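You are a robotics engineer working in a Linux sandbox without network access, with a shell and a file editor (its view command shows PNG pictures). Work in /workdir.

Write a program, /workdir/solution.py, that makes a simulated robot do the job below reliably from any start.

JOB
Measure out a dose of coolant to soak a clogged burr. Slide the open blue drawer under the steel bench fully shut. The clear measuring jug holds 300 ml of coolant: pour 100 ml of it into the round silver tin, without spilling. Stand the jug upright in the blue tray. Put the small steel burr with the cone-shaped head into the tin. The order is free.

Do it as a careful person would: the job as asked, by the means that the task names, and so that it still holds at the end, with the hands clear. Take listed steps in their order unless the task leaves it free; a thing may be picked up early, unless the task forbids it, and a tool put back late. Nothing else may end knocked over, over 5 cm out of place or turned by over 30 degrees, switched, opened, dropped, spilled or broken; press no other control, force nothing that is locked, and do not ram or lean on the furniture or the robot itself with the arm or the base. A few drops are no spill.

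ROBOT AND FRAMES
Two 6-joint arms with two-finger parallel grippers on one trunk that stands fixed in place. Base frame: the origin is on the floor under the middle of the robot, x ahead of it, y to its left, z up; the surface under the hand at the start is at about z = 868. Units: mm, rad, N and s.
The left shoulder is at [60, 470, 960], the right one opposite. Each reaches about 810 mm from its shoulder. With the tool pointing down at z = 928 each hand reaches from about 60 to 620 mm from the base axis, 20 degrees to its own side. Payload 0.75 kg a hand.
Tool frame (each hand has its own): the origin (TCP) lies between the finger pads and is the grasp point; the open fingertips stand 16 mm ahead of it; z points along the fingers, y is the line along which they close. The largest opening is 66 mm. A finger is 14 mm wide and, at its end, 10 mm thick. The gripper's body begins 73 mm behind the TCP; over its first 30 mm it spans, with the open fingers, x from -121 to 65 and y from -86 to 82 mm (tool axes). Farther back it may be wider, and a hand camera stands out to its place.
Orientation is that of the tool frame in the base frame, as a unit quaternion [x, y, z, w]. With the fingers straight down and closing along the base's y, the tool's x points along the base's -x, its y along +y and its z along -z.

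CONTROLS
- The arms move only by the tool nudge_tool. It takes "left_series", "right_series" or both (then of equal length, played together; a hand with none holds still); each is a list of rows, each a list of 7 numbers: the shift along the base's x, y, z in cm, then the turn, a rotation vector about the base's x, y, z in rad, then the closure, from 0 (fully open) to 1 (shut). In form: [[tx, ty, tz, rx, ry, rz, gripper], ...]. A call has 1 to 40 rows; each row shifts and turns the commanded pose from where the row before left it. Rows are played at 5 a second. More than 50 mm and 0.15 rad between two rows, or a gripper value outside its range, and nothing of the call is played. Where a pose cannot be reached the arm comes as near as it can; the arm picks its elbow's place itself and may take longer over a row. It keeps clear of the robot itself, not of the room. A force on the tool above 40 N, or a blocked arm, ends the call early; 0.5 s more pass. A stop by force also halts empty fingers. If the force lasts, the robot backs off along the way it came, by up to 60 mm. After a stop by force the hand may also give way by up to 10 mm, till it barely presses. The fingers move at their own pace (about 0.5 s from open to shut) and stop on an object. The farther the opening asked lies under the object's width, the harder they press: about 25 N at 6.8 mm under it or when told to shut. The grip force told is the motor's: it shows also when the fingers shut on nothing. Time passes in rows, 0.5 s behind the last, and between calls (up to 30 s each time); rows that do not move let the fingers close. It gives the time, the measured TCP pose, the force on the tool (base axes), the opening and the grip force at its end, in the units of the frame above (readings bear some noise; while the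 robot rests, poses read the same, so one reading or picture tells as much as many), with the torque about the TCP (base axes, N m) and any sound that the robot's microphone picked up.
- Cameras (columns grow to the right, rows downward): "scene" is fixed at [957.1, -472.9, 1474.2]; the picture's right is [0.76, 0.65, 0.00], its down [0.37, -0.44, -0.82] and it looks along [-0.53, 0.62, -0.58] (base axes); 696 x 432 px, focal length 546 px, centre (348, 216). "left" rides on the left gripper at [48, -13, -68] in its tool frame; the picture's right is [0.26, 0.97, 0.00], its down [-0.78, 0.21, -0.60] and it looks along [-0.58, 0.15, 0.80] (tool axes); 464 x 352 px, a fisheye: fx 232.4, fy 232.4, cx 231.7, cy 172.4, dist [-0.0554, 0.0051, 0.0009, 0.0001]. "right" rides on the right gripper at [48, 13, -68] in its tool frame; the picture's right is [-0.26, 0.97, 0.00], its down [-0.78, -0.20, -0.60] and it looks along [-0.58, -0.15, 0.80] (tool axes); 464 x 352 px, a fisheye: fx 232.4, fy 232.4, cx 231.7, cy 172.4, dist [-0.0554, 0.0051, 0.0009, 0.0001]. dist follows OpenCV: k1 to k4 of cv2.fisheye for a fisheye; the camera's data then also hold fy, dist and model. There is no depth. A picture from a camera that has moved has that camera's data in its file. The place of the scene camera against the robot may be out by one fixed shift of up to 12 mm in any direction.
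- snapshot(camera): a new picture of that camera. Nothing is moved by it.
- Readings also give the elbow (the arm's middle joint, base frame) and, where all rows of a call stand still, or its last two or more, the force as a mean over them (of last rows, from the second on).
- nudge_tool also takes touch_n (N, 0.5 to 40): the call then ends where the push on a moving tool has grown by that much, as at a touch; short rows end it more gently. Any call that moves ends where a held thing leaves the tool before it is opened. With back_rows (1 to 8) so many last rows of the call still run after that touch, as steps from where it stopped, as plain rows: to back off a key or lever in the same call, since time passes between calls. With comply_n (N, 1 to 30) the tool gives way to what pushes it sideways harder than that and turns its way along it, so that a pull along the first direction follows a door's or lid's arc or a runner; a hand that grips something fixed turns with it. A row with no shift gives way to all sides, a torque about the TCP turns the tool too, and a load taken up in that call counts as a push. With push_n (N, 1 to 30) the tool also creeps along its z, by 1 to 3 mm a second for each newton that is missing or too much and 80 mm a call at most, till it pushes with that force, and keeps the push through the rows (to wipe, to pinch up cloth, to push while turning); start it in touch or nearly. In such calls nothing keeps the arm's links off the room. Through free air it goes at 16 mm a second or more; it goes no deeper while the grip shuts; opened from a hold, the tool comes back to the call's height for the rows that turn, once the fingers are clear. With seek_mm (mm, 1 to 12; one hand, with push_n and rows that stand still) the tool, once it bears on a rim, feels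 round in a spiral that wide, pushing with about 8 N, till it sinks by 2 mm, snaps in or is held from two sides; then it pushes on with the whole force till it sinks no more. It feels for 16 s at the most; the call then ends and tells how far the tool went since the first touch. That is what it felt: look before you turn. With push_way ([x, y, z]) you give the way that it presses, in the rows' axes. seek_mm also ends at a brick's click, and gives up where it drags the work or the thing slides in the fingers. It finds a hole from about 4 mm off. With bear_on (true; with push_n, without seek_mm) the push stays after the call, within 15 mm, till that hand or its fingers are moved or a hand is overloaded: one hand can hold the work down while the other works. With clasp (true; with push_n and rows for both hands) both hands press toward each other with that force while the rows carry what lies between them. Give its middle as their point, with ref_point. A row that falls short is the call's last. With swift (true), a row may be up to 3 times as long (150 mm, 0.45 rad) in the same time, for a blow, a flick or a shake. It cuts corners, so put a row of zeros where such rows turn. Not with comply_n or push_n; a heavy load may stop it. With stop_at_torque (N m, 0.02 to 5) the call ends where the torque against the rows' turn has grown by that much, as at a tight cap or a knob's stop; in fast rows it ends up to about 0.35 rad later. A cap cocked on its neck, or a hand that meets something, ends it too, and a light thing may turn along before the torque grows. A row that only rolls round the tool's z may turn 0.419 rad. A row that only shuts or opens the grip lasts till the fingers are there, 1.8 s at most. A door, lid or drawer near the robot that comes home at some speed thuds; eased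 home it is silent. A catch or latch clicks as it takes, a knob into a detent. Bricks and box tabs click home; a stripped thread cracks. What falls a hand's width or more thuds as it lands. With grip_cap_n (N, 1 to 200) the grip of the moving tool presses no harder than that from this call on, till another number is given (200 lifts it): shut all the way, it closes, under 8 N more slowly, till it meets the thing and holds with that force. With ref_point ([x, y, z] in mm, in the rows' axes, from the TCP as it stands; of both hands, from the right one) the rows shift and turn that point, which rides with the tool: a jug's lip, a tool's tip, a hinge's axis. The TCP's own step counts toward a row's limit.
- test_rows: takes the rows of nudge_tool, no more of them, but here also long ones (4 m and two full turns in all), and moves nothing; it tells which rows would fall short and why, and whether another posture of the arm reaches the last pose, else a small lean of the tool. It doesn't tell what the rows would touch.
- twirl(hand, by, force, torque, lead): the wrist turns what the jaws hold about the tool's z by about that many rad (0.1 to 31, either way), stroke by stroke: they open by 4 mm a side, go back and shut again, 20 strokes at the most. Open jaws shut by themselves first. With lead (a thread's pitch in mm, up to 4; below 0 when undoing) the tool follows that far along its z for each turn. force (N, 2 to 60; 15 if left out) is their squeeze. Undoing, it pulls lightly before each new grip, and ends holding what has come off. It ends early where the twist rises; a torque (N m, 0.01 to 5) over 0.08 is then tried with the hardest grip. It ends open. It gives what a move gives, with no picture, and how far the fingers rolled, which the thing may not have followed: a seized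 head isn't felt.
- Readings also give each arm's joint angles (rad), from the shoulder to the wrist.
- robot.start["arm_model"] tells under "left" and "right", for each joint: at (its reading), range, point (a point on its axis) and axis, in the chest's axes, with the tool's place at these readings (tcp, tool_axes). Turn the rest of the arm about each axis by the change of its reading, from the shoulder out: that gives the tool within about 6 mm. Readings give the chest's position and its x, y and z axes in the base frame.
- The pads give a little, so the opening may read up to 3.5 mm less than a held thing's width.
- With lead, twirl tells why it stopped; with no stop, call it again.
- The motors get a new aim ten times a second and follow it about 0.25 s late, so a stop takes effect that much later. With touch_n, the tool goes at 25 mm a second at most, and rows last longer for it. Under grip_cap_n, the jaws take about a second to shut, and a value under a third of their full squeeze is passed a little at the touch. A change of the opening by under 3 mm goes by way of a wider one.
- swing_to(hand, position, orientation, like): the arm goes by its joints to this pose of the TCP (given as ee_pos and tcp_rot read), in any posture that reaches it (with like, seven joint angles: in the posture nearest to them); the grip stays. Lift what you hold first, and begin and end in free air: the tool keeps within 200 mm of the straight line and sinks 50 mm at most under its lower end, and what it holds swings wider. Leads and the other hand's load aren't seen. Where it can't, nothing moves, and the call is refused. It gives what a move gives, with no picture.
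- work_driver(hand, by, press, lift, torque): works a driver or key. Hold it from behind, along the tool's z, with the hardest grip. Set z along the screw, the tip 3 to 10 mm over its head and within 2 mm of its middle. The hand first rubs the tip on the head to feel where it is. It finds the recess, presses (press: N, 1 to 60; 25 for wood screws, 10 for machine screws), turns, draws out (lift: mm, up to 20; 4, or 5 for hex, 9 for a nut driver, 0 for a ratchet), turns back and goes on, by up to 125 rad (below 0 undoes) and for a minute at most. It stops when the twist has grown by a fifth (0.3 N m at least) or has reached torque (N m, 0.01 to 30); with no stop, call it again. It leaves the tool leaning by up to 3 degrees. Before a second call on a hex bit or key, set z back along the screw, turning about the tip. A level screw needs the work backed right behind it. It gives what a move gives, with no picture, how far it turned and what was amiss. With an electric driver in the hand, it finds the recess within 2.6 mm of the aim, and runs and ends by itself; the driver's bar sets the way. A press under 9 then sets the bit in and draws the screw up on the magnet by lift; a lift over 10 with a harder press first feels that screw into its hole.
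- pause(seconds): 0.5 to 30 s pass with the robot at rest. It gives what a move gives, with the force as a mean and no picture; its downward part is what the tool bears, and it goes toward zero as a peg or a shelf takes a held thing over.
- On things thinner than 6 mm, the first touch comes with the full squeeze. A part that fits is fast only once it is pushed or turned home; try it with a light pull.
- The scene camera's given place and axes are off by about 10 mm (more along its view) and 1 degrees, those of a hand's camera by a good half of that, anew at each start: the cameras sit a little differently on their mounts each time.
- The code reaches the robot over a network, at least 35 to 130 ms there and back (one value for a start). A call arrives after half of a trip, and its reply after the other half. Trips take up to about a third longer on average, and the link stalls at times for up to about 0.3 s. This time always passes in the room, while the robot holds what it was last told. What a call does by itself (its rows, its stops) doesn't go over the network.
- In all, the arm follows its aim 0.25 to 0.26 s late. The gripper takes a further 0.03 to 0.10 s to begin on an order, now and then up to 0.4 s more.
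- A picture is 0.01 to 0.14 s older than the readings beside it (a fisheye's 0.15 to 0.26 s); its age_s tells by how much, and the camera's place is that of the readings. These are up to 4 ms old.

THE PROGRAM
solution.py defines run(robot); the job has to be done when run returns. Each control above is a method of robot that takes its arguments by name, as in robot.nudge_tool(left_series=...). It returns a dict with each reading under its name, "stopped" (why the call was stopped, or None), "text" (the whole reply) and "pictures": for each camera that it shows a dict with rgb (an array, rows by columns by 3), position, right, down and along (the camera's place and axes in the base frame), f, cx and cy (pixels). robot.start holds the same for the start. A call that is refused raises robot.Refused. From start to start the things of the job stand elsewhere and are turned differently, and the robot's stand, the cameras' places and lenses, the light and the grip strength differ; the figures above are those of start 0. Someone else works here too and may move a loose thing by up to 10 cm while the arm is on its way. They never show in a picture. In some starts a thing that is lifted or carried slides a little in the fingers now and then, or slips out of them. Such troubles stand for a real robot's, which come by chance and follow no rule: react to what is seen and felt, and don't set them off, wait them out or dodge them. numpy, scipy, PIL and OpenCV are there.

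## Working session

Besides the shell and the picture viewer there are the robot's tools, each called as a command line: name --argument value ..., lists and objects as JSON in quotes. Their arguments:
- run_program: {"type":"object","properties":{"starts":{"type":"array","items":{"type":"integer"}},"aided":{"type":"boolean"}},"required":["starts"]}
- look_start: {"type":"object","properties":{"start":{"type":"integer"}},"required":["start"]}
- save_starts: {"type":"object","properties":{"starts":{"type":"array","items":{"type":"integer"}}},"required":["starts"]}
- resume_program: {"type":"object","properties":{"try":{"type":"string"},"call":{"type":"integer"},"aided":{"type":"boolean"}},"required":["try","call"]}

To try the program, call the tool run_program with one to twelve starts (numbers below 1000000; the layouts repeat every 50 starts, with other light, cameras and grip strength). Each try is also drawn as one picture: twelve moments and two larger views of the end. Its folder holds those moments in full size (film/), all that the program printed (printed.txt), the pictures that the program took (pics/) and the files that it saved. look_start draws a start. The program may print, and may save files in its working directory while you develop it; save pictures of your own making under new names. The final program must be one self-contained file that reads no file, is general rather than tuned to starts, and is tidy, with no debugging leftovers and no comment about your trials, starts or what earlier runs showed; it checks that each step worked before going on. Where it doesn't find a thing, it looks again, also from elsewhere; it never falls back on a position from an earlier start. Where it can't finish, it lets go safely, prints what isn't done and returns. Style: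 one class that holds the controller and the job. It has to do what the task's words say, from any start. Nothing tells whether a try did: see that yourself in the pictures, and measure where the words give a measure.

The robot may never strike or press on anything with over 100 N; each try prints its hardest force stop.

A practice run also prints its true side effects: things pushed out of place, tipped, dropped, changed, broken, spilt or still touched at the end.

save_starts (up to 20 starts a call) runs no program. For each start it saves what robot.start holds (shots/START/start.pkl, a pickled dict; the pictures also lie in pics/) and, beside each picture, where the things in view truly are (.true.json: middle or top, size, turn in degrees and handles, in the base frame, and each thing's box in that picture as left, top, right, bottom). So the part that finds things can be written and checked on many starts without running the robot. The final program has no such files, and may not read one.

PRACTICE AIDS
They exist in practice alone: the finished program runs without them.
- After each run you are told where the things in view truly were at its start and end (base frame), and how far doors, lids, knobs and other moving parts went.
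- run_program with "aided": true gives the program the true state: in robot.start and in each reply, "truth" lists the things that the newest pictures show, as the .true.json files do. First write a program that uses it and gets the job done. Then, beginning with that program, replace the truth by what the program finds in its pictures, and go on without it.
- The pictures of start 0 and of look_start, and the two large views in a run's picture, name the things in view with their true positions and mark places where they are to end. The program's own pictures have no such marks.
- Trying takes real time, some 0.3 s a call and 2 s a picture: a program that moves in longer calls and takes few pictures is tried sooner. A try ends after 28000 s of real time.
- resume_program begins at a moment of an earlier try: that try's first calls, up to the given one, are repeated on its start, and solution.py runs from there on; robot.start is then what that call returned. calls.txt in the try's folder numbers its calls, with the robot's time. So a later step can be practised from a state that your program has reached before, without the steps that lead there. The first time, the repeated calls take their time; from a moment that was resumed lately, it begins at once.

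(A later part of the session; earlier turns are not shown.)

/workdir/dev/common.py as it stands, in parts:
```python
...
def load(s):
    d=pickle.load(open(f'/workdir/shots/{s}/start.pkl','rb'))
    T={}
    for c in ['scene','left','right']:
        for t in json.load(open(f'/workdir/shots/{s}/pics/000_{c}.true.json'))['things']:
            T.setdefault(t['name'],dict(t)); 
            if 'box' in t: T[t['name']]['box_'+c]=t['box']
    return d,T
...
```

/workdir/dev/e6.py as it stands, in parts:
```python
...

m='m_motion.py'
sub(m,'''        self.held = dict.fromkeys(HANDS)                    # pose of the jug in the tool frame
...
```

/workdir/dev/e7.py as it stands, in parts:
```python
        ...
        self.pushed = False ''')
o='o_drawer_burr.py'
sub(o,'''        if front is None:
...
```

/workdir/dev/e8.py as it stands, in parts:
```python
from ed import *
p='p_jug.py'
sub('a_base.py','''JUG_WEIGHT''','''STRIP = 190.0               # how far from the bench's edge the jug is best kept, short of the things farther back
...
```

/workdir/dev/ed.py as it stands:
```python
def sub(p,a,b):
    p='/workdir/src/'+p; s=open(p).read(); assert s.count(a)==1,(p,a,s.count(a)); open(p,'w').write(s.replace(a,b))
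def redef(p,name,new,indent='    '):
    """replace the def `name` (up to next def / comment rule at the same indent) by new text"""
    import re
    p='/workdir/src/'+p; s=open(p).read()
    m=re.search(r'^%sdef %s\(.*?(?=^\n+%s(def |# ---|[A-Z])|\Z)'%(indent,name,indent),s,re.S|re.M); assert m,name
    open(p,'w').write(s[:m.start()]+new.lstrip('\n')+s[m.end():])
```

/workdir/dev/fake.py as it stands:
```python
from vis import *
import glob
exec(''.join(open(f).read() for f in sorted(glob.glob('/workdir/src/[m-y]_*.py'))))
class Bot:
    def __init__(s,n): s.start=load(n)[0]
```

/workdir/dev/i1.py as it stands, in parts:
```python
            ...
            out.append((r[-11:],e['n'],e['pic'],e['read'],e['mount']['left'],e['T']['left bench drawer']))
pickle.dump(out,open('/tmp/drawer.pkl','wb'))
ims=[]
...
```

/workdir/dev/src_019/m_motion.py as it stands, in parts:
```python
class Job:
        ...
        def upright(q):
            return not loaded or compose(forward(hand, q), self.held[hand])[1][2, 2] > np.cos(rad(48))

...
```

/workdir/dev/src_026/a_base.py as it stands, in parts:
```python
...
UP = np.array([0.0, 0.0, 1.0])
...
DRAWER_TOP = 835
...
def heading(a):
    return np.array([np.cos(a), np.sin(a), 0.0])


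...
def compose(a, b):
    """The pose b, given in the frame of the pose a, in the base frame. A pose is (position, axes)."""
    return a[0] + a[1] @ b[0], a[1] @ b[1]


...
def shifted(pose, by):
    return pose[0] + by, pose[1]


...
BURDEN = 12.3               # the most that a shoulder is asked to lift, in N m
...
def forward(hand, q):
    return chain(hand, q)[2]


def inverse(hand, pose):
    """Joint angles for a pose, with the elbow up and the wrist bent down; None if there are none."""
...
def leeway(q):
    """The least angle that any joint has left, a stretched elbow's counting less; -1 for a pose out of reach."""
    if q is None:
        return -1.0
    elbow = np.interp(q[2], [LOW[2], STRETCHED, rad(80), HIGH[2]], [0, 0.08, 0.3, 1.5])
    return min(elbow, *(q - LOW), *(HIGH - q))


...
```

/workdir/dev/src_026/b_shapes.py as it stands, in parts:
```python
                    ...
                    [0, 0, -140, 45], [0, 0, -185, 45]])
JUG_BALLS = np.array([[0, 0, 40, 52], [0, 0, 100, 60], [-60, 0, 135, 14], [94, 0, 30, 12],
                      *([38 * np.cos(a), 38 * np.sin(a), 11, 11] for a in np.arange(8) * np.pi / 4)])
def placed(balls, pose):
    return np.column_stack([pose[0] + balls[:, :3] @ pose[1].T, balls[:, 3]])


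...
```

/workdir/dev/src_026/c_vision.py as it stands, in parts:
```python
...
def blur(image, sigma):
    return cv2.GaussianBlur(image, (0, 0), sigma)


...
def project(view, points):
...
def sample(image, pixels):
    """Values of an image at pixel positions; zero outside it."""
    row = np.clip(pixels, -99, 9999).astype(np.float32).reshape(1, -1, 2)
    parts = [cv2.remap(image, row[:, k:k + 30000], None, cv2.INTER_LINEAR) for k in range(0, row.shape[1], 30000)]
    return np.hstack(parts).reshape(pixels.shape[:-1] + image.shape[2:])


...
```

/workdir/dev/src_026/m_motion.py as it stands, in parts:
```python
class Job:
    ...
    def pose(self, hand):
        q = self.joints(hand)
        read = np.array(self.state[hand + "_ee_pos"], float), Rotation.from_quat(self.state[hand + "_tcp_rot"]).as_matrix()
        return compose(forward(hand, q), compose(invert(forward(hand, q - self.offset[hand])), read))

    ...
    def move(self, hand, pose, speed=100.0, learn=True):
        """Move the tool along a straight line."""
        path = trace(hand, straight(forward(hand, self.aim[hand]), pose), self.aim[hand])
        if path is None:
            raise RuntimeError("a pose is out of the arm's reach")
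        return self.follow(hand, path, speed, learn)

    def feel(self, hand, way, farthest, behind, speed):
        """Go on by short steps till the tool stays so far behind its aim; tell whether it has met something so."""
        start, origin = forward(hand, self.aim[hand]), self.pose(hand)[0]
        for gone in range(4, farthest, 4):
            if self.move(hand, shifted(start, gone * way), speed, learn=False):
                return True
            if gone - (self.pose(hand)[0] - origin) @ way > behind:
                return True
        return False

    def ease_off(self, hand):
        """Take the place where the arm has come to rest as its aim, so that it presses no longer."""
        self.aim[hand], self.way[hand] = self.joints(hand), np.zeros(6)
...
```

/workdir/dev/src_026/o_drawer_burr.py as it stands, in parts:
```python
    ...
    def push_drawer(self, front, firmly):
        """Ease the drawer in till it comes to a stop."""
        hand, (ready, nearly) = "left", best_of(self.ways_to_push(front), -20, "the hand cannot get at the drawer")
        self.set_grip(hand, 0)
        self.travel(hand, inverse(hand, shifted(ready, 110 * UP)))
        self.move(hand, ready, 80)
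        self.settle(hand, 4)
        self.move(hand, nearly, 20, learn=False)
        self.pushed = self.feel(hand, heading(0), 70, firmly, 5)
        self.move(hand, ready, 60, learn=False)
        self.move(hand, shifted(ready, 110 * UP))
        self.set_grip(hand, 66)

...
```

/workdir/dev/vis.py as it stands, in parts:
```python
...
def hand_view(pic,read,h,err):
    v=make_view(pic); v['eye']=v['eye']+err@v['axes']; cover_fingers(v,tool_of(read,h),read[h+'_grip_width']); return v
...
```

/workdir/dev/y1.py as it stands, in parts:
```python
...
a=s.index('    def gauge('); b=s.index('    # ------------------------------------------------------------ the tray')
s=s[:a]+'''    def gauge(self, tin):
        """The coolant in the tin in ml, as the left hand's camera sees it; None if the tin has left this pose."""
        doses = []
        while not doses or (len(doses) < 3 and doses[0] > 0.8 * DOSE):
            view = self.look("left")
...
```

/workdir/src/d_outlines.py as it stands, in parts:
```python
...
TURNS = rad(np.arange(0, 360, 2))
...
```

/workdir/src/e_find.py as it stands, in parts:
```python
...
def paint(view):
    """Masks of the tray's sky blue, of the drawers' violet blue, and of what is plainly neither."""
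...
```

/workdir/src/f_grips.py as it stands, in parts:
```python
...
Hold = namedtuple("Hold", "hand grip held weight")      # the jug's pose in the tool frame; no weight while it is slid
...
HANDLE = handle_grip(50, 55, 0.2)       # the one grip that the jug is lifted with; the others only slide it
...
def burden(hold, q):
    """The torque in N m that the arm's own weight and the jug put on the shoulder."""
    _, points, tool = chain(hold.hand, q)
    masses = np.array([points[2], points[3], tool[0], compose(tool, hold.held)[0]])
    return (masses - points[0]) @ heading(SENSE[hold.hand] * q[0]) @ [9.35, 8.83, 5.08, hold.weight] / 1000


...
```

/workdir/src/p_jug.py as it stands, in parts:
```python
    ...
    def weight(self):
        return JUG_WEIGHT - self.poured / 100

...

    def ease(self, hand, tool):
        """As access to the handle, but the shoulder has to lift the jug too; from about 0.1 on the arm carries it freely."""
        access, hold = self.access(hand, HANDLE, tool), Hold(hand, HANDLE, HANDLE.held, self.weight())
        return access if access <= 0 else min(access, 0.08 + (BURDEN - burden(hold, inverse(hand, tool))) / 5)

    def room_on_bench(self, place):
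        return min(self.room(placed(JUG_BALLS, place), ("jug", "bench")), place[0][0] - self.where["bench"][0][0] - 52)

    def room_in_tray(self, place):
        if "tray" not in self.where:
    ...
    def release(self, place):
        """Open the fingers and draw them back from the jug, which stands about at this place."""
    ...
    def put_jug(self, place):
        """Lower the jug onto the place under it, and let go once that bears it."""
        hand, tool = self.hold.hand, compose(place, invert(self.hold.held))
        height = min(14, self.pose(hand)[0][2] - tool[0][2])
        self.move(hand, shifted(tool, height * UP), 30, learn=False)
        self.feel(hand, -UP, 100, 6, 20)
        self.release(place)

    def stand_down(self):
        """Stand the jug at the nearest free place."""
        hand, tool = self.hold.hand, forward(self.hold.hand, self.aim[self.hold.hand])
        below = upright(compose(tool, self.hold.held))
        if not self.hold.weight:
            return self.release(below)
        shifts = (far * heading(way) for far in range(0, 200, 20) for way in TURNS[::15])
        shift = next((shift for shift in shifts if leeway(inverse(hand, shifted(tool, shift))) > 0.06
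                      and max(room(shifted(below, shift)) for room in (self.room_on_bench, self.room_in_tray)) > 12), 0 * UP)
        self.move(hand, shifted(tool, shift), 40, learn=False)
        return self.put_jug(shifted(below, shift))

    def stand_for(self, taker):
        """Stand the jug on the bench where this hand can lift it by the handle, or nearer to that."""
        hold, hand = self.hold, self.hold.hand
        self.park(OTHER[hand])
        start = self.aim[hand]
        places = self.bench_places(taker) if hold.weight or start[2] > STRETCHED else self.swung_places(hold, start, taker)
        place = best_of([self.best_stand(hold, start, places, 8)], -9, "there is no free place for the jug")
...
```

View /tmp/a.png

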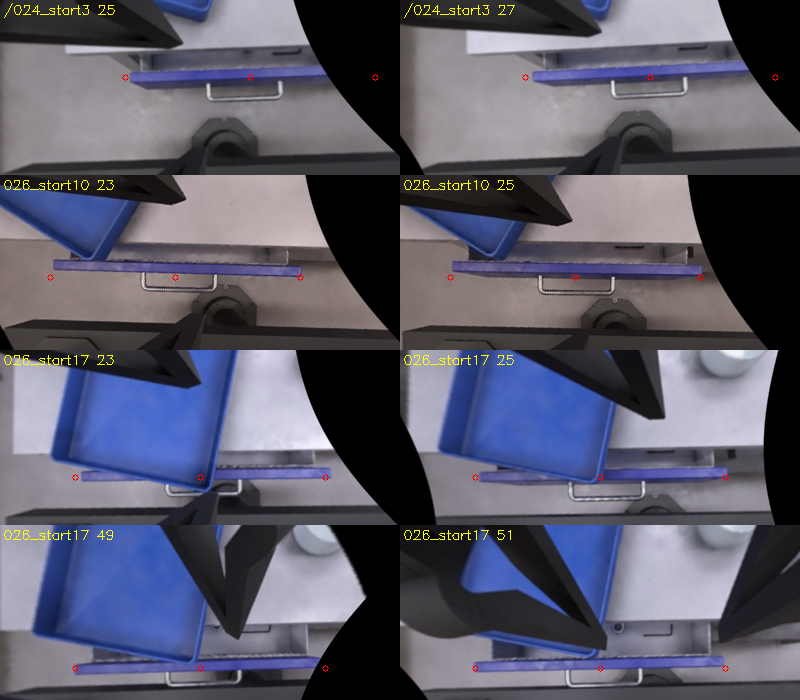

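```bash
cd /workdir/dev; cat > e_tmp.py <<'EOF'
from ed import *
redef('e_find.py','find_drawer','''
def find_drawer(view):
    """The middle of the upper front edge of a drawer that stands open, and the share of its top that shows blue.

    Either of its ends may be hidden, by the tray or by the picture's border.
    """
    places = np.mgrid[100:601:2, -900:701:10, DRAWER_TOP:DRAWER_TOP + 1].reshape(3, 251, 161).transpose(1, 2, 0)
    (sky, violet, _), pixels = paint(view), project(view, places)
    top = cv2.blur(sample(violet, pixels), (43, 7), borderType=cv2.BORDER_CONSTANT)
    score = top - np.roll(top, -9, axis=0)
    row = score.max(axis=1).argmax()
    band = pixels[max(row - 10, 0):row + 11]
    votes = sample(violet, band).max(axis=0) - sample(view["free"] - sky - violet, band).min(axis=0) / 2
    cover = np.convolve(votes, np.ones(51), "same")
    return places[row, cover > cover.max() - 0.3].mean(axis=0) - [10, 0, 0], score.max()
''','')
EOF
python e_tmp.py; cat > i2.py <<'EOF'
from vis import *
out=pickle.load(open('/tmp/drawer.pkl','rb')); ims=[]
for r,n,pic,read,m,t in out:
    v=hand_view(pic,read,'left',m)
    f,s=find_drawer(v); e=f-[t['handles'][0][0]+34,t['handles'][0][1],835]
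    if t['now']<20: 
        if s>0.1: print('shut',r,n,s)
        continue
    print(r,n,e[:2],'%.2f'%s,end=' | ')
    if abs(e[1])>30 and len(ims)<8:
        P=np.mgrid[500:150:-2,600:-200:-2,835:836].reshape(3,175,400).transpose(1,2,0)
        im=sample(v['rgb'],project(v,P)).copy(); cv2.putText(im,r+' %d'%n,(3,14),0,0.45,(255,255,0),1); 
        for dy in(-250,0,250): cv2.circle(im,(int((600-t['handles'][0][1]-dy)/2),int((500-t['handles'][0][0]-34)/2)),3,(255,0,0),1)
        ims.append(im)
while len(ims)%2: ims.append(ims[0]*0)
if ims: cv2.imwrite('/tmp/a.png',np.vstack([np.hstack(ims[k:k+2]) for k in range(0,len(ims),2)])[...,::-1])
EOF
python i2.py
```

```text
/024_start0 25 [ -4. -10.] 0.80 | /024_start0 27 [ -6. -25.] 0.82 | 024_start13 23 [24. 20.] 0.41 | 024_start13 25 [26. 20.] 0.41 | 024_start19 23 [ -2. -40.] 0.38 | 024_start19 25 [ -2. -65.] 0.38 | /024_start2 23 [14.  0.] 0.77 | /024_start2 25 [12. -5.] 0.85 | 024_start24 23 [12.  0.] 0.66 | 024_start24 25 [12.  0.] 0.76 | /024_start3 25 [ -2. -15.] 0.82 | /024_start3 27 [  4. -20.] 0.76 | 024_start36 25 [8. 0.] 0.49 | 024_start36 27 [20.  0.] 0.64 | 024_start37 23 [-2.  0.] 0.65 | 024_start37 25 [-2.  0.] 0.65 | /024_start4 25 [  2. -30.] 0.81 | /024_start4 27 [  2. -30.] 0.93 | /024_start5 23 [ 12. -10.] 0.96 | /024_start5 25 [ 18. -10.] 0.99 | 024_start57 27 [  4. -10.] 0.88 | 024_start57 29 [  4. -10.] 0.97 | /024_start6 23 [22. -5.] 0.55 | /024_start6 25 [28. 15.] 0.87 | 026_start10 23 [10. -5.] 0.74 | 026_start10 25 [ 8. -5.] 0.92 | 026_start11 23 [  0. -40.] 0.94 | 026_start11 25 [ 10. -40.] 0.82 | 026_start14 25 [-4.  0.] 0.48 | 026_start14 27 [2. 0.] 0.46 | 026_start17 23 [-2.  0.] 0.48 | 026_start17 25 [  0. -10.] 0.60 | 026_start17 49 [-2. -5.] 0.86 | 026_start17 51 [2. 5.] 0.84 | 026_start19 23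 [ -8. -45.] 0.38 | 026_start19 25 [  0. -50.] 0.40 | 026_start24 23 [14.  0.] 0.65 | 026_start24 25 [12.  0.] 0.74 | /026_start3 25 [ -2. -10.] 0.83 | /026_start3 27 [  6. -20.] 0.75 | 026_start36 31 [12.  0.] 0.49 | 026_start36 33 [20.  0.] 0.63 | 026_start37 23 [-2.  0.] 0.66 | 026_start37 25 [-4.  0.] 0.66 | /026_start4 23 [  2. -30.] 0.79 | /026_start4 25 [  2. -30.] 0.93 | /026_start6 23 [22. -5.] 0.52 | /026_start6 25 [32. 15.] 0.84 | /026_start9 23 [  0. -25.] 0.71 | /026_start9 25 [  4. -30.] 0.63 | 
```

View /tmp/a.png

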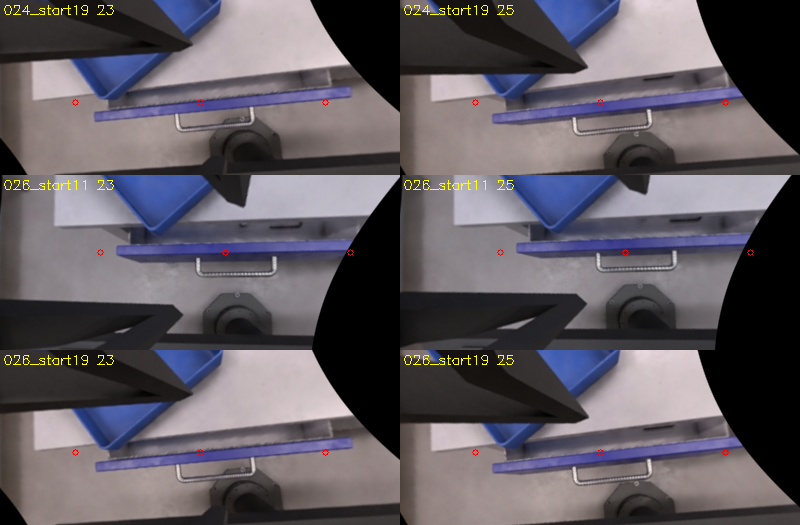

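```bash
cd /workdir/runs; for s in 3 24 11; do echo == $s; grep -i -E "thud|sound" 026_start$s/printed.txt | cut -c1-160; awk '/> push_drawer/{f=1} /< push_drawer/{f=0} f' 026_start$s/trace.txt | cut -c1-170 | sed 's/yaw[-0-9]* tilt[0-9.]*//' | head -22; done; grep -h "drawer" 026_start3/*.txt | head -5 | cut -c1-200
```

```text
== 3
TEXT 38 ['heard: thud']
 27  44.8 > push_drawer [[354. 125. 835.],8]
 28  46.3 < set_grip [left,0] -> None p=[ 315.  203. 1077.] e=[ 1. -2.  1.] r=[-0.2 -0.6  0.1] w=0.0 F=[-8.2, 8.3, -7.9]
 30  52.9 < move [left,([311. -25. 814.] ),80] -> None p=[310. -27. 814.] e=[-0. -2.  0.] r=[ 0.1 -0.1 -0.4] w=0.0 F=[-0.6, -4.8, 4.6]
 31  57.6 < move [left,([370. -25. 811.] ),20] -> None p=[366. -29. 810.] e=[-4. -4. -2.] r=[-0.3  0.6  0. ] w=0.0 F=[-10.5, 20.1, 4.7]
 32  59.4 < move [left,([374. -25. 811.] ),5] -> None p=[370. -30. 812.] e=[-3. -5.  1.] r=[-0.7  0.1 -0.3] w=0.0 F=[-10.1, 17.9, 1.0]
 33  61.0 < move [left,([378. -25. 811.] ),5] -> None p=[373. -30. 812.] e=[-4. -5.  1.] r=[-0.7  0.1 -0.3] w=0.0 F=[-11.1, 18.7, 4.0]
 34  62.8 < move [left,([382. -25. 811.] ),5] -> None p=[378. -30. 811.] e=[-4. -5. -0.] r=[-0.2  0.1 -0.4] w=0.0 F=[-9.9, 16.9, 5.7]
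 35  64.5 < move [left,([386. -25. 811.] ),5] -> None p=[381. -31. 813.] e=[-4. -6.  1.] r=[-0.7  0.3 -0.3] w=0.0 F=[-8.5, 12.8, 1.5]
 36  66.3 < move [left,([390. -25. 811.] ),5] -> None p=[386. -30. 812.] e=[-4. -5.  1.] r=[-0.7 -0.  -0.4] w=0.0 F=[-11.4, 18.7, 6.0]
 37  68.1 < move [left,([394. -25. 811.] ),5] -> None p=[390. -30. 812.] e=[-3. -5.  1.] r=[-0.4 -0.  -0.4] w=0.0 F=[-11.0, 20.9, 5.3]
 38  69.6 < move [left,([398. -25. 811.] ),5] -> None p=[393. -31. 811.] e=[-5. -6.  0.] r=[-0.4  0.3 -0.3] w=0.0 F=[-12.9, 22.1, 5.2]
 39  71.4 < move [left,([402. -25. 811.] ),5] -> None p=[393. -32. 811.] e=[-9. -7. -1.] r=[-0.5  0.5 -0.3] w=0.0 F=[-17.0, 21.8, 6.2]
 40  73.0 < move [left,([406. -25. 811.] ),5] -> None p=[393. -33. 811.] e=[-13.  -8.  -1.] r=[-0.5  0.6 -0.4] w=0.0 F=[-16.4, 15.3, 3.3]
 41  75.5 < move [left,([311. -25. 814.] ),60] -> None p=[310. -25. 811.] e=[-1.  0. -2.] r=[0.3 0.2 0.3] w=0.0 F=[6.5, -19.8, -7.7]
 42  77.5 < move [left,([311. -25. 924.] )] -> None p=[309. -26. 923.] e=[-1. -1. -0.] r=[0.  0.2 0.4] w=0.0 F=[0.2, 0.6, -7.8]
 43  78.9 < set_grip [left,66] -> None p=[309. -26. 926.] e=[-1. -1.  2.] r=[-0.1  0.2  0.3] w=65.9 F=[3.9, -12.8, -3.0]
== 24
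TEXT 36 ['heard: thud']
 25  46.5 > push_drawer [[356. 205. 835.],8]
 26  48.1 < set_grip [left,0] -> None p=[ 314.  255. 1076.] e=[-1. -0. -1.] r=[-0.2 -0.1 -0. ] w=0.0 F=[5.9, -5.0, -0.2]
 28  54.8 < move [left,([313.  55. 814.] ),80] -> None p=[311.  53. 813.] e=[-1. -2. -0.] r=[-0.   0.2 -0.5] w=0.0 F=[0.4, -3.7, 6.5]
 29  60.2 < move [left,([371.  55. 811.] ),20] -> None p=[368.  53. 810.] e=[-3. -2. -2.] r=[ 0. -0. -0.] w=0.0 F=[-7.8, 11.0, 4.7]
 30  62.0 < move [left,([375.  55. 811.] ),5] -> None p=[372.  54. 810.] e=[-2. -1. -1.] r=[-0.3 -0.1 -0.1] w=0.0 F=[-8.8, 11.8, 4.9]
 31  63.9 < move [left,([379.  55. 811.] ),5] -> None p=[375.  53. 810.] e=[-3. -2. -1.] r=[-0.3 -0.1 -0.2] w=0.0 F=[-9.9, 13.7, 6.9]
 32  65.7 < move [left,([383.  55. 811.] ),5] -> None p=[380.  54. 809.] e=[-3. -1. -2.] r=[-0.6  0.4 -0.1] w=0.0 F=[-10.9, 13.7, 6.3]
 33  67.3 < move [left,([387.  55. 811.] ),5] -> None p=[383.  53. 809.] e=[-4. -2. -2.] r=[-0.2  0.   0. ] w=0.0 F=[-10.0, 14.1, 6.3]
 34  69.1 < move [left,([391.  55. 811.] ),5] -> None p=[387.  54. 809.] e=[-3. -1. -2.] r=[-0.4  0.4  0.2] w=0.0 F=[-10.7, 13.6, 6.5]
 35  71.0 < move [left,([395.  55. 811.] ),5] -> None p=[391.  52. 811.] e=[-3. -3. -1.] r=[-0.4 -0.3 -0.4] w=0.0 F=[-8.5, 8.1, 6.7]
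 36  72.6 < move [left,([399.  55. 811.] ),5] -> None p=[394.  52. 810.] e=[-5. -3. -1.] r=[-0.4  0.1 -0.1] w=0.0 F=[-11.6, 9.3, 6.3]
 37  74.4 < move [left,([403.  55. 811.] ),5] -> None p=[394.  51. 809.] e=[-9. -4. -2.] r=[-0.2  0.3 -0.5] w=0.0 F=[-17.6, 15.8, 6.8]
 38  76.3 < move [left,([407.  55. 811.] ),5] -> None p=[394.  48. 807.] e=[-12.  -7.  -4.] r=[-0.1  0.6 -0.8] w=0.0 F=[-25.1, 16.4, 16.4]
 39  78.9 < move [left,([313.  55. 814.] ),60] -> None p=[313.  59. 809.] e=[ 1.  4. -4.] r=[0.4 0.  0.4] w=0.0 F=[6.0, -15.1, -7.6]
 40  80.9 < move [left,([313.  55. 924.] )] -> None p=[312.  57. 920.] e=[-1.  2. -4.] r=[0.1 0.1 0.2] w=0.0 F=[-0.1, 0.0, -9.2]
 41  82.3 < set_grip [left,66] -> None p=[312.  56. 921.] e=[-1.  1. -2.] r=[0.2 0.1 0.1] w=66.1 F=[2.0, -2.3, -9.1]
== 11
TEXT 35 ['heard: thud']
 25  44.8 > push_drawer [[354. 175. 835.],8]
 26  46.2 < set_grip [left,0] -> None p=[ 327.  224. 1080.] e=[ 4. -1.  1.] r=[-0.1 -0.8  0.3] w=0.1 F=[-8.6, 5.8, -5.9]
 28  52.0 < move [left,([311.  25. 814.] ),80] -> None p=[309.  25. 814.] e=[-1. -0.  1.] r=[-0.1  0.  -0.5] w=0.1 F=[1.9, -4.2, 5.6]
 29  57.1 < move [left,([371.  25. 811.] ),20] -> None p=[367.  23. 809.] e=[-3. -2. -2.] r=[0.  0.3 0.1] w=0.1 F=[-10.5, 16.4, 3.9]
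 30  58.7 < move [left,([375.  25. 811.] ),5] -> None p=[371.  23. 811.] e=[-4. -2. -1.] r=[-0.4  0.2  0. ] w=0.1 F=[-10.3, 15.1, 1.9]
 31  60.4 < move [left,([379.  25. 811.] ),5] -> None p=[377.  22. 811.] e=[-1. -3.  0.] r=[-0.2 -0.3 -0.2] w=0.1 F=[-9.4, 13.2, 7.2]
 32  62.2 < move [left,([383.  25. 811.] ),5] -> None p=[380.  22. 811.] e=[-3. -3. -0.] r=[-0.6  0.2  0.3] w=0.1 F=[-8.5, 8.8, 5.3]
 33  63.9 < move [left,([387.  25. 811.] ),5] -> None p=[385.  22. 811.] e=[-1. -3.  0.] r=[-0.4 -0.2 -0.1] w=0.1 F=[-11.0, 13.9, 6.9]
 34  65.7 < move [left,([391.  25. 811.] ),5] -> None p=[387.  22. 811.] e=[-3. -3. -0.] r=[-0.4  0.2  0. ] w=0.1 F=[-10.9, 16.4, 6.7]
 35  67.5 < move [left,([395.  25. 811.] ),5] -> None p=[391.  22. 811.] e=[-4. -3. -0.] r=[-0.3 -0.3  0.1] w=0.1 F=[-12.4, 14.6, 6.1]
 36  69.2 < move [left,([399.  25. 811.] ),5] -> None p=[391.  21. 811.] e=[-7. -4. -0.] r=[-0.5  0.4  0.3] w=0.1 F=[-17.5, 16.5, 10.4]
 37  70.8 < move [left,([403.  25. 811.] ),5] -> None p=[391.  20. 810.] e=[-11.  -5.  -1.] r=[-0.   0.5 -0.2] w=0.1 F=[-23.6, 22.8, 9.5]
 38  72.5 < move [left,([407.  25. 811.] ),5] -> None p=[391.  19. 809.] e=[-15.  -6.  -2.] r=[ 0.   0.6 -0.2] w=0.1 F=[-27.2, 24.6, 10.9]
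 39  75.3 < move [left,([311.  25. 814.] ),60] -> None p=[311.  28. 810.] e=[ 1.  3. -4.] r=[0.8 0.2 0.9] w=0.1 F=[4.2, -9.7, -7.3]
 40  77.2 < move [left,([311.  25. 924.] )] -> None p=[310.  25. 922.] e=[-0.  0. -2.] r=[0.4 0.3 0.5] w=0.1 F=[-0.2, 0.3, -9.5]
 41  78.6 < set_grip [left,66] -> None p=[310.  24. 925.] e=[-0. -1.  1.] r=[0.3 0.4 0.8] w=65.9 F=[1.1, -0.4, -7.1]
 23  40.3 > shut_drawer []
 25  43.8 < see_drawer [[330 180 835]] -> [350. 155. 835.] 
 27  44.8 < see_drawer [[350. 155. 835.]] -> [354. 125. 835.] 
 27  44.8 > push_drawer [[354. 125. 835.],8]
 43  78.9 < push_drawer  -> None 
```

```bash
cd /workdir/dev; cat > e_tmp.py <<'EOF'
from ed import *
redef('m_motion.py','feel','''
    def feel(self, hand, way, farthest, behind, speed):
        """Go on by short steps till the tool stays so much farther behind its aim; tell whether it has met something so."""
        start, step = forward(hand, self.aim[hand]), min(4, speed)
        trailing = min((start[0] - self.pose(hand)[0]) @ way, 7)
        for gone in range(0, farthest, step):
            if gone and self.move(hand, shifted(start, gone * way), speed, learn=False):
                return True
            if gone + (start[0] - self.pose(hand)[0]) @ way - trailing > behind:
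                return True
        return False
''')
sub('o_drawer_burr.py','self.feel(hand, heading(0), 70, firmly, 5)','self.feel(hand, heading(0), 70, firmly, 2)')
redef('p_jug.py','ease','''
    def ease(self, hand, tool):
        """As access to the handle, but to lift the jug there and to see its foot; from about 0.1 on the arm carries it freely."""
        access, hold = self.access(hand, HANDLE, tool), Hold(hand, HANDLE, HANDLE.held, self.weight())
        if access <= 0:
            return access
        sight = self.room(placed(SIGHT, tool), ("jug", "bench"))
        return min(access, 0.1 + sight / 80, 0.08 + (BURDEN - burden(hold, inverse(hand, tool))) / 5)
''')
sub('b_shapes.py','JUG_BALLS = ','SIGHT = np.array([[47, 0, -18, 22]])      # between a hand\'s camera and the foot of the jug that it holds\nJUG_BALLS = ')
redef('p_jug.py','stand_down','''
    def stand_down(self):
        """Stand the jug at a free place near by."""
        hand, tool = self.hold.hand, forward(self.hold.hand, self.aim[self.hold.hand])
        jug = compose(tool, self.hold.held)
        if not self.hold.weight:
            return self.release(upright(jug))

        def merit(shift):
            room = max(room(shifted(upright(jug), shift)) for room in (self.room_on_bench, self.room_in_tray))
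            passing = min(self.room(placed(JUG_BALLS, shifted(jug, t * shift)), ("jug", "bench")) for t in (0, 0.3, 0.6, 1))
            return min(room, 40) + 3 * min(passing, 0) - np.linalg.norm(shift) / 5

        shifts = (far * heading(way) for far in range(0, 200, 20) for way in TURNS[::15])
        shift = max((shift for shift in shifts if leeway(inverse(hand, shifted(tool, shift))) > 0.06), key=merit, default=0 * UP)
        self.move(hand, shifted(tool, shift), 40, learn=False)
        return self.put_jug(shifted(upright(jug), shift))
''')
EOF
python e_tmp.py; cd ..; dev/build.sh dev/dbg.py dev/p5.py; cd dev; cat g5.py; nproc
```

```text
1808 solution.py
from fake import *
import time,traceback
D=np.degrees
class Fake(Job):
    def __init__(j,n,jit=None):
        d,T=load(n); j.now={}; j.grip=dict.fromkeys(HANDS,0.); j.hold=None
        j.aim={h:inverse(h,(SHOULDER[h]+[250,SENSE[h]*20,170],tool_axes(0,rad(20)))) for h in HANDS}
        r=T['raw tray']; j.poured=0.; j.peak=56.; j.out=[]; j.troubled=False; j.missed=[]
        j.where=dict(bench=(np.array([T['left bench drawer']['handles'][0][0]+88,0,880.]),np.eye(3)),tin=true_tin(T),jug=true_jug(T),tray=(np.array([*r['top'][:2],880.]),about_z(rad(r['yaw']))))
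        if jit is not None:
            for k in ('jug','tin'):
                while True:
                    p=shifted(j.where[k],jit.uniform(30,100)*heading(jit.uniform(0,7))); o=j.where['tin' if k=='jug' else 'jug']
                    if np.linalg.norm(p[0]-o[0])>135 and p[0][0]>j.where['bench'][0][0]+(60 if k=='jug' else 40) and np.linalg.norm((p[0]-SHOULDER['right'])[:2])<(745 if k=='jug' else 620) and gap_to(placed(JUG_BALLS,p),'tray',j.where['tray'])>5: break
                if jit.random()<0.5: j.where[k]=p
        j.camera={h:compose(invert(tool_of(d,h)),(v['eye'],v['axes'].T)) for h in HANDS for v in [make_view(d['pictures'][h])]}
        j.tmax=0; j.t=time.time()
    def pose(j,h): return forward(h,j.aim[h])
    def width(j,h): return (21 if j.hold.grip.at_handle else 4) if j.holds_jug(h) else 66
    def follow(j,h,path,speed=100,learn=True):
        j.tmax=max(j.tmax,time.time()-j.t); j.t=time.time()
        j.aim[h]=path[-1]
        if j.holds_jug(h): j.st.append((max(burden(j.hold,q) for q in path),min(D(q[2]) for q in path),compose(j.pose(h),j.hold.held)[0][2]-BENCH,max((compose(forward(h,q),j.hold.held)[0][0]-j.where['bench'][0][0],compose(forward(h,q),j.hold.held)[0][1]) for q in path)))
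    def settle(j,*a): pass
    def resync(j,*a): pass
    def set_grip(j,*a): pass
    def ease_off(j,*a): pass
    def forget(j,*a): pass
    def locate(j,*a): pass
    def locate_tray(j,*a): pass
    def tray_from_scene(j): return None
    def feel(j,h,*a): j.move(h,shifted(j.pose(h),-14*UP))
    def look(j,c): return None
    def spot(j,*a): return True
    def search(j,*a): return j.where['tin']
    def call(j,*a,**k): pass
    def gauge(j,t): return j.poured
    def see_hold(j): return False
    def last_look(j,h): return j.where['jug']
    def instalments(j,way,roll,tin):
        j.st=[]; j.tip(way,roll,0,68,1); j.tip(way,roll,68,0,1); j.poured=100.; j.hold=j.hold._replace(weight=3.)
        j.out.append('POUR %d/%d q%d'%(round(D(way-bearing(tin[0]-SHOULDER['right']))),round(D(roll)),min(s[1] for s in j.st)))
    def take_jug(j,h,g):
        j.st=[]; super().take_jug(h,g); rk=round(D(np.arccos(-g.tool[1][2,2])))
        j.out.append('%s%d%s%s %.1f/%d'%(h[0].upper(),rk,'h' if g.at_handle else 'r','' if j.hold.weight else '~',burden(j.hold,j.aim[h]),D(j.aim[h][2])))
    def stand_down(j):
        p=compose(j.pose(j.hold.hand),j.hold.held); j.out.append('~(%d,%d,%d)'%(p[0][0]-j.where['bench'][0][0],p[0][1],D(bearing(p[1][:,0])))); super().stand_down()
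    def carry(j,p):
        j.st=[]; super().carry(p); hi=sum(s[2]>60 for s in j.st)
        j.out.append('>(%d,%d,%d)%s b%.1f'%(p[0][0]-j.where['bench'][0][0],p[0][1],D(bearing(p[1][:,0])),' H%d'%hi if hi else '',max(s[0] for s in j.st))+(' X%d,%d'%max(s[3] for s in j.st) if max(s[3] for s in j.st)[0]>300 else ''))
if __name__=='__main__':
  a=sys.argv[1:]; jit=None
  if a and a[0]=='j': jit=np.random.default_rng(int(a[1])); a=a[2:]
  for n in (map(int,a) if a else range(40)):
    j=Fake(n,jit); t0=time.time(); w=dict(j.where)
    try: j.pour_dose(); j.stow_jug(); j.out.append('room%d'%j.room_in_tray(j.where['jug'])); j.let_go()
    except Exception as e: j.out.append('EXC '+repr(e)+str([f.name for f in traceback.extract_tb(e.__traceback__)][1:])+str([w[k][0][:2].round() for k in('jug','tin')]))
    print(n,' '.join(j.out),'%.0fs/%.0f'%(time.time()-t0,j.tmax),flush=True)
2
```

```bash
cd /workdir/dev; (timeout 560 python g5.py $(seq 0 2 39) > /tmp/g5a.txt &  timeout 560 python g5.py $(seq 1 2 39) > /tmp/g5b.txt; wait); cat /tmp/g5a.txt /tmp/g5b.txt | sort -n | cut -c1-230
```

```text
0 L50h~ 10.0/65 ~(110,-19,-180) R50h 11.3/79 >(204,-275,-96) H8 b11.2 POUR 70/20 q62 >(110,10,180) H8 b11.2 L50h 10.9/76 EXC RuntimeError('the tray is out of reach')['stow_jug', 'carry_to_tray', 'best_of'][array([560.,  27.]), arr
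1 R55r~ 10.0/63 ~(110,-110,-72) R50h 10.8/78 >(84,-384,-79) b10.8 POUR 70/0 q83 >(110,-50,168) H4 b10.7 L50h 11.6/71 EXC RuntimeError('the tray is out of reach')['stow_jug', 'carry_to_tray', 'best_of'][array([616., -96.]), array([
2 R45r~ 8.8/76 ~(110,-79,168) R50h 10.7/83 >(177,-350,-95) H8 b10.6 POUR 65/8 q60 >(110,10,180) H8 b11.2 L50h 10.9/76 EXC RuntimeError('the tray is out of reach')['stow_jug', 'carry_to_tray', 'best_of'][array([415., -57.]), array(
3 R55r~ 10.0/62 ~(139,-140,-180) R50h 10.2/98 >(121,-436,-106) H8 b10.1 POUR 60/4 q59 >(110,10,180) H9 b11.8 L50h 11.6/69 EXC RuntimeError('the tray is out of reach')['stow_jug', 'carry_to_tray', 'best_of'][array([ 646., -119.]), 
4 R45r~ 9.9/60 ~(140,-110,-167) R50h 9.4/108 >(170,-405,-91) H5 b11.5 X327,-221 POUR 70/4 q63 >(110,-20,180) H9 b10.6 L50h 11.6/66 EXC RuntimeError('the tray is out of reach')['stow_jug', 'carry_to_tray', 'best_of'][array([595., -
5 R50h 11.1/91 >(91,-338,-78) H4 b11.5 POUR 70/0 q62 >(80,-20,180) H4 b11.6 L50h 11.8/63 EXC RuntimeError('the tray is out of reach')['stow_jug', 'carry_to_tray', 'best_of'][array([534., -49.]), array([ 467., -219.])] 2s/1
6 R60r~ 10.9/46 ~(107,37,-35) L55r~ 9.9/63 ~(80,39,-108) R50h 11.6/85 >(118,-236,-92) H9 b11.5 POUR 65/16 q59 >(110,40,-167) H8 b11.9 L50h 11.6/63 EXC RuntimeError('the tray is out of reach')['stow_jug', 'carry_to_tray', 'best_of'
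7 R50h 12.2/76 >(158,-346,-84) H5 b12.1 X308,-156 POUR 70/4 q63 >(110,-20,180) H5 b10.7 L50h 11.6/66 EXC RuntimeError('the tray is out of reach')['stow_jug', 'carry_to_tray', 'best_of'][array([577., -33.]), array([ 492., -226.])] 
8 R55r~ 9.8/54 ~(110,-19,-108) R50h 11.2/89 >(144,-342,-94) H7 b11.1 POUR 70/12 q61 >(110,10,180) H5 b12.2 L50h 11.6/69 EXC RuntimeError('the tray is out of reach')['stow_jug', 'carry_to_tray', 'best_of'][array([526., -46.]), arra
9 R55r~ 10.9/42 ~(88,-127,-80) R50h 10.7/82 >(177,-358,-111) H5 b10.6 POUR 65/20 q59 >(110,10,180) H8 b11.8 L50h 11.6/69 EXC RuntimeError('the tray is out of reach')['stow_jug', 'carry_to_tray', 'best_of'][array([658., -67.]), arr
10 R60r~ 10.8/50 ~(188,-249,79) R45r~ 7.3/98 ~(140,-260,156) R50h 8.4/109 >(128,-212,-73) b10.9 POUR 70/8 q59 >(110,70,-167) H4 b11.9 L50h 10.4/81 EXC RuntimeError('the tray is out of reach')['stow_jug', 'carry_to_tray', 'best_of'
11 R45r~ 9.6/64 ~(110,-110,-12) R45r~ 8.9/67 ~(110,-80,-108) R50h 10.3/97 >(143,-389,-95) H7 b10.2 POUR 70/8 q59 >(110,10,180) H10 b11.8 L50h 11.6/69 EXC RuntimeError('the tray is out of reach')['stow_jug', 'carry_to_tray', 'best_
12 R50h 11.8/72 >(179,-322,-102) H9 b11.8 POUR 60/12 q59 >(110,-20,180) H8 b10.6 L50h 11.6/66 EXC RuntimeError('the tray is out of reach')['stow_jug', 'carry_to_tray', 'best_of'][array([528., -63.]), array([ 541., -201.])] 2s/1
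13 R60r~ 11.0/45 ~(91,-135,73) R45r~ 9.0/76 ~(80,-169,156) R50h 10.7/83 >(137,-394,-110) H9 b11.9 POUR 70/20 q61 >(80,10,180) H8 b12.1 L50h 11.8/65 EXC RuntimeError('the tray is out of reach')['stow_jug', 'carry_to_tray', 'best_of
14 L50h~ 9.9/65 ~(109,-20,180) R50h 11.3/79 >(184,-449,-97) H9 b11.2 POUR 70/4 q59 >(110,10,180) H9 b11.2 L50h 10.9/76 EXC RuntimeError('the tray is out of reach')['stow_jug', 'carry_to_tray', 'best_of'][array([406., -88.]), array
15 R50h 12.2/67 >(113,-362,-79) H5 b12.1 POUR 70/0 q74 >(110,-20,180) H5 b10.6 L50h 11.6/66 EXC RuntimeError('the tray is out of reach')['stow_jug', 'carry_to_tray', 'best_of'][array([564., -85.]), array([ 441., -243.])] 2s/1
16 R55r~ 9.7/67 ~(140,-260,-84) R50h 9.6/90 >(95,-241,-64) b9.8 POUR 70/0 q63 >(110,10,180) H2 b11.9 L50h 10.9/76 EXC RuntimeError('the tray is out of reach')['stow_jug', 'carry_to_tray', 'best_of'][array([570., -42.]), array([ 39
17 L50h 11.0/95 >(110,10,180) b10.9 R50h 11.4/75 >(139,-309,-70) H4 b11.5 X300,-86 POUR 70/0 q75 >(140,10,180) H5 b11.0 L50h 10.7/79 EXC RuntimeError('the tray is out of reach')['stow_jug', 'carry_to_tray', 'best_of'][array([466.,
18 L45r~ 9.5/68 ~(110,39,-144) R50h 11.2/92 >(172,-482,-112) H8 b11.1 POUR 60/4 q60 >(110,10,180) H8 b11.2 L50h 10.9/76 EXC RuntimeError('the tray is out of reach')['stow_jug', 'carry_to_tray', 'best_of'][array([487.,  38.]), arra
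19 R60r~ 11.1/38 ~(95,23,-146) R50h 10.7/96 >(148,-234,-102) H8 b10.6 POUR 55/16 q60 >(110,40,-167) H8 b11.2 L50h 11.0/71 EXC RuntimeError('the tray is out of reach')['stow_jug', 'carry_to_tray', 'best_of'][array([644., -17.]), ar
20 R50h 10.8/90 >(141,-345,-100) H7 b10.7 POUR 65/12 q60 >(110,10,180) H5 b12.0 X306,-169 L50h 11.6/69 EXC RuntimeError('the tray is out of reach')['stow_jug', 'carry_to_tray', 'best_of'][array([487., -47.]), array([ 548., -224.])
21 R50h~ 9.9/63 ~(140,-19,-167) R50h 11.1/87 >(103,-273,-68) H3 b11.7 POUR 70/0 q66 >(110,-20,180) H3 b11.4 L50h 11.6/66 EXC RuntimeError('the tray is out of reach')['stow_jug', 'carry_to_tray', 'best_of'][array([492.,  -3.]), arr
22 L62h~ 9.4/85 ~(110,-50,168) R50h 12.0/66 >(109,-334,-83) H4 b12.1 POUR 70/4 q61 >(110,10,180) H5 b11.8 L50h 11.6/69 EXC RuntimeError('the tray is out of reach')['stow_jug', 'carry_to_tray', 'best_of'][array([545., -36.]), array
23 R50h 11.1/74 >(200,-342,-94) H8 b11.1 POUR 70/12 q59 >(110,10,180) H8 b11.2 L50h 10.9/76 EXC RuntimeError('the tray is out of reach')['stow_jug', 'carry_to_tray', 'best_of'][array([437., -61.]), array([ 545., -221.])] 3s/2
24 R60r~ 11.0/46 ~(127,-20,-124) R50h 11.1/93 >(131,-341,-89) H8 b11.0 POUR 70/8 q60 >(110,10,180) H5 b11.8 L50h 11.6/69 EXC RuntimeError('the tray is out of reach')['stow_jug', 'carry_to_tray', 'best_of'][array([652., -42.]), arr
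25 R45r~ 9.1/67 ~(110,-79,-168) R50h 10.3/99 >(106,-351,-96) H8 b11.6 POUR 60/4 q60 >(110,10,180) H4 b11.9 L50h 11.6/69 EXC RuntimeError('the tray is out of reach')['stow_jug', 'carry_to_tray', 'best_of'][array([501., -65.]), arra
26 L50h~ 10.4/58 ~(109,-50,168) R50h 12.0/66 >(145,-331,-93) H8 b12.0 POUR 70/12 q59 >(110,10,180) H4 b12.2 X308,-153 L50h 11.6/69 EXC RuntimeError('the tray is out of reach')['stow_jug', 'carry_to_tray', 'best_of'][array([537., -
27 R45r~ 8.0/80 ~(140,-169,-120) R50h 8.3/117 >(182,-510,-105) H7 b10.0 POUR 70/4 q59 >(110,-80,156) H9 b10.9 L50h 11.7/73 EXC RuntimeError('the tray is out of reach')['stow_jug', 'carry_to_tray', 'best_of'][array([ 448., -121.]),
28 R50h 10.9/89 >(174,-342,-109) H8 b10.8 POUR 65/20 q59 >(80,10,180) H8 b11.5 L50h 11.2/74 EXC RuntimeError('the tray is out of reach')['stow_jug', 'carry_to_tray', 'best_of'][array([512., -65.]), array([ 591., -222.])] 2s/1
29 L50h~ 10.1/62 ~(110,-50,168) R50h 12.0/66 >(170,-345,-115) H8 b12.0 POUR 60/20 q58 >(80,10,180) H8 b11.5 L50h 11.2/74 EXC RuntimeError('the tray is out of reach')['stow_jug', 'carry_to_tray', 'best_of'][array([493., -51.]), arr
30 L50h~ 9.8/75 ~(110,-20,180) R50h 11.3/79 >(178,-348,-111) H8 b11.2 POUR 55/12 q60 >(110,10,180) H8 b11.2 L50h 10.9/76 EXC RuntimeError('the tray is out of reach')['stow_jug', 'carry_to_tray', 'best_of'][array([542., -55.]), arr
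31 R45r~ 9.6/65 ~(80,-79,-84) R50h 9.8/96 >(188,-324,-92) H7 b10.0 POUR 70/12 q61 >(110,10,180) H8 b11.2 L50h 10.9/76 EXC RuntimeError('the tray is out of reach')['stow_jug', 'carry_to_tray', 'best_of'][array([463., -32.]), array(
32 R50h 10.2/98 >(180,-406,-122) H7 b10.1 POUR 60/20 q58 >(80,-20,180) H8 b10.8 L50h 11.8/63 EXC RuntimeError('the tray is out of reach')['stow_jug', 'carry_to_tray', 'best_of'][array([ 529., -113.]), array([ 623., -293.])] 2s/1
33 R50h 11.9/74 >(111,-331,-83) H4 b11.9 POUR 70/4 q60 >(80,-20,180) H4 b11.6 L50h 11.8/63 EXC RuntimeError('the tray is out of reach')['stow_jug', 'carry_to_tray', 'best_of'][array([568., -75.]), array([ 492., -211.])] 2s/1
34 R45r~ 8.1/87 ~(110,-110,-72) R50h 10.8/78 >(103,-428,-87) H7 b10.9 POUR 70/0 q80 >(110,10,180) H5 b11.2 L50h 10.9/76 EXC RuntimeError('the tray is out of reach')['stow_jug', 'carry_to_tray', 'best_of'][array([ 487., -153.]), ar
35 R50h 10.7/91 >(169,-371,-87) H6 b11.6 X301,-145 POUR 70/4 q61 >(110,-50,168) H5 b10.9 X321,-178 L50h 11.6/71 EXC RuntimeError('the tray is out of reach')['stow_jug', 'carry_to_tray', 'best_of'][array([ 541., -104.]), array([ 51
36 R72h~ 11.1/49 ~(133,-82,151) R45r~ 9.2/68 ~(109,-79,-167) R50h 10.3/99 >(125,-379,-89) H4 b12.1 POUR 70/4 q59 >(110,10,180) H5 b11.8 L50h 11.6/69 EXC RuntimeError('the tray is out of reach')['stow_jug', 'carry_to_tray', 'best_o
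37 L72h~ 10.6/64 ~(109,-20,180) R50h 11.3/79 >(148,-337,-78) H5 b11.5 POUR 70/0 q60 >(110,10,180) H5 b11.3 L50h 10.9/76 EXC RuntimeError('the tray is out of reach')['stow_jug', 'carry_to_tray', 'best_of'][array([593., -56.]), arra
38 R45r~ 8.9/78 ~(110,-139,-84) R50h 9.7/94 >(190,-418,-104) H6 b9.6 POUR 65/8 q59 >(110,10,180) H8 b11.2 L50h 10.9/76 EXC RuntimeError('the tray is out of reach')['stow_jug', 'carry_to_tray', 'best_of'][array([471., -55.]), array
39 R45r~ 9.3/70 ~(109,-200,156) R50h 9.0/101 >(200,-457,-103) H9 b10.1 POUR 70/8 q59 >(110,-20,180) H9 b10.6 L50h 11.6/66 EXC RuntimeError('the tray is out of reach')['stow_jug', 'carry_to_tray', 'best_of'][array([448., -42.]), ar
```

```bash
cd /workdir/dev; python - <<'EOF'
from ed import *
sub('p_jug.py','self.room(placed(SIGHT, tool), ("jug", "bench"))','self.room(placed(SIGHT, tool), ("jug", "bench", "tray"))')
EOF
(timeout 560 python g5.py $(seq 0 2 39) > /tmp/g5a.txt &  timeout 560 python g5.py $(seq 1 2 39) > /tmp/g5b.txt; wait); cat /tmp/g5a.txt /tmp/g5b.txt | sort -n | awk '{printf "%s %s %s | ", $1,$(NF-1),$NF}'; grep -h EXC /tmp/g5?.txt; cd ..; dev/build.sh dev/dbg.py dev/p5.py; rm -rf dev/src_027; cp -r src dev/src_027
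```

```text
0 room61 5s/1 | 1 room61 9s/5 | 2 room61 14s/10 | 3 room61 5s/1 | 4 room61 5s/2 | 5 room67 3s/1 | 6 room68 22s/14 | 7 room67 3s/1 | 8 room68 10s/6 | 9 room61 9s/5 | 10 room68 12s/8 | 11 room68 17s/9 | 12 room61 3s/1 | 13 room47 13s/5 | 14 room61 6s/2 | 15 room61 3s/1 | 16 room60 5s/1 | 17 room68 4s/1 | 18 room61 8s/2 | 19 room68 6s/2 | 20 room61 5s/2 | 21 room68 4s/1 | 22 room61 6s/2 | 23 room61 3s/2 | 24 room46 7s/2 | 25 room68 5s/1 | 26 room60 7s/3 | 27 room68 6s/2 | 28 room60 3s/1 | 29 room67 14s/9 | 30 room68 5s/2 | 31 room61 16s/12 | 32 room68 3s/1 | 33 room68 3s/1 | 34 room68 8s/4 | 35 room60 3s/1 | 36 room68 6s/1 | 37 room61 4s/1 | 38 room60 6s/2 | 39 room68 9s/5 | 1808 solution.py
```

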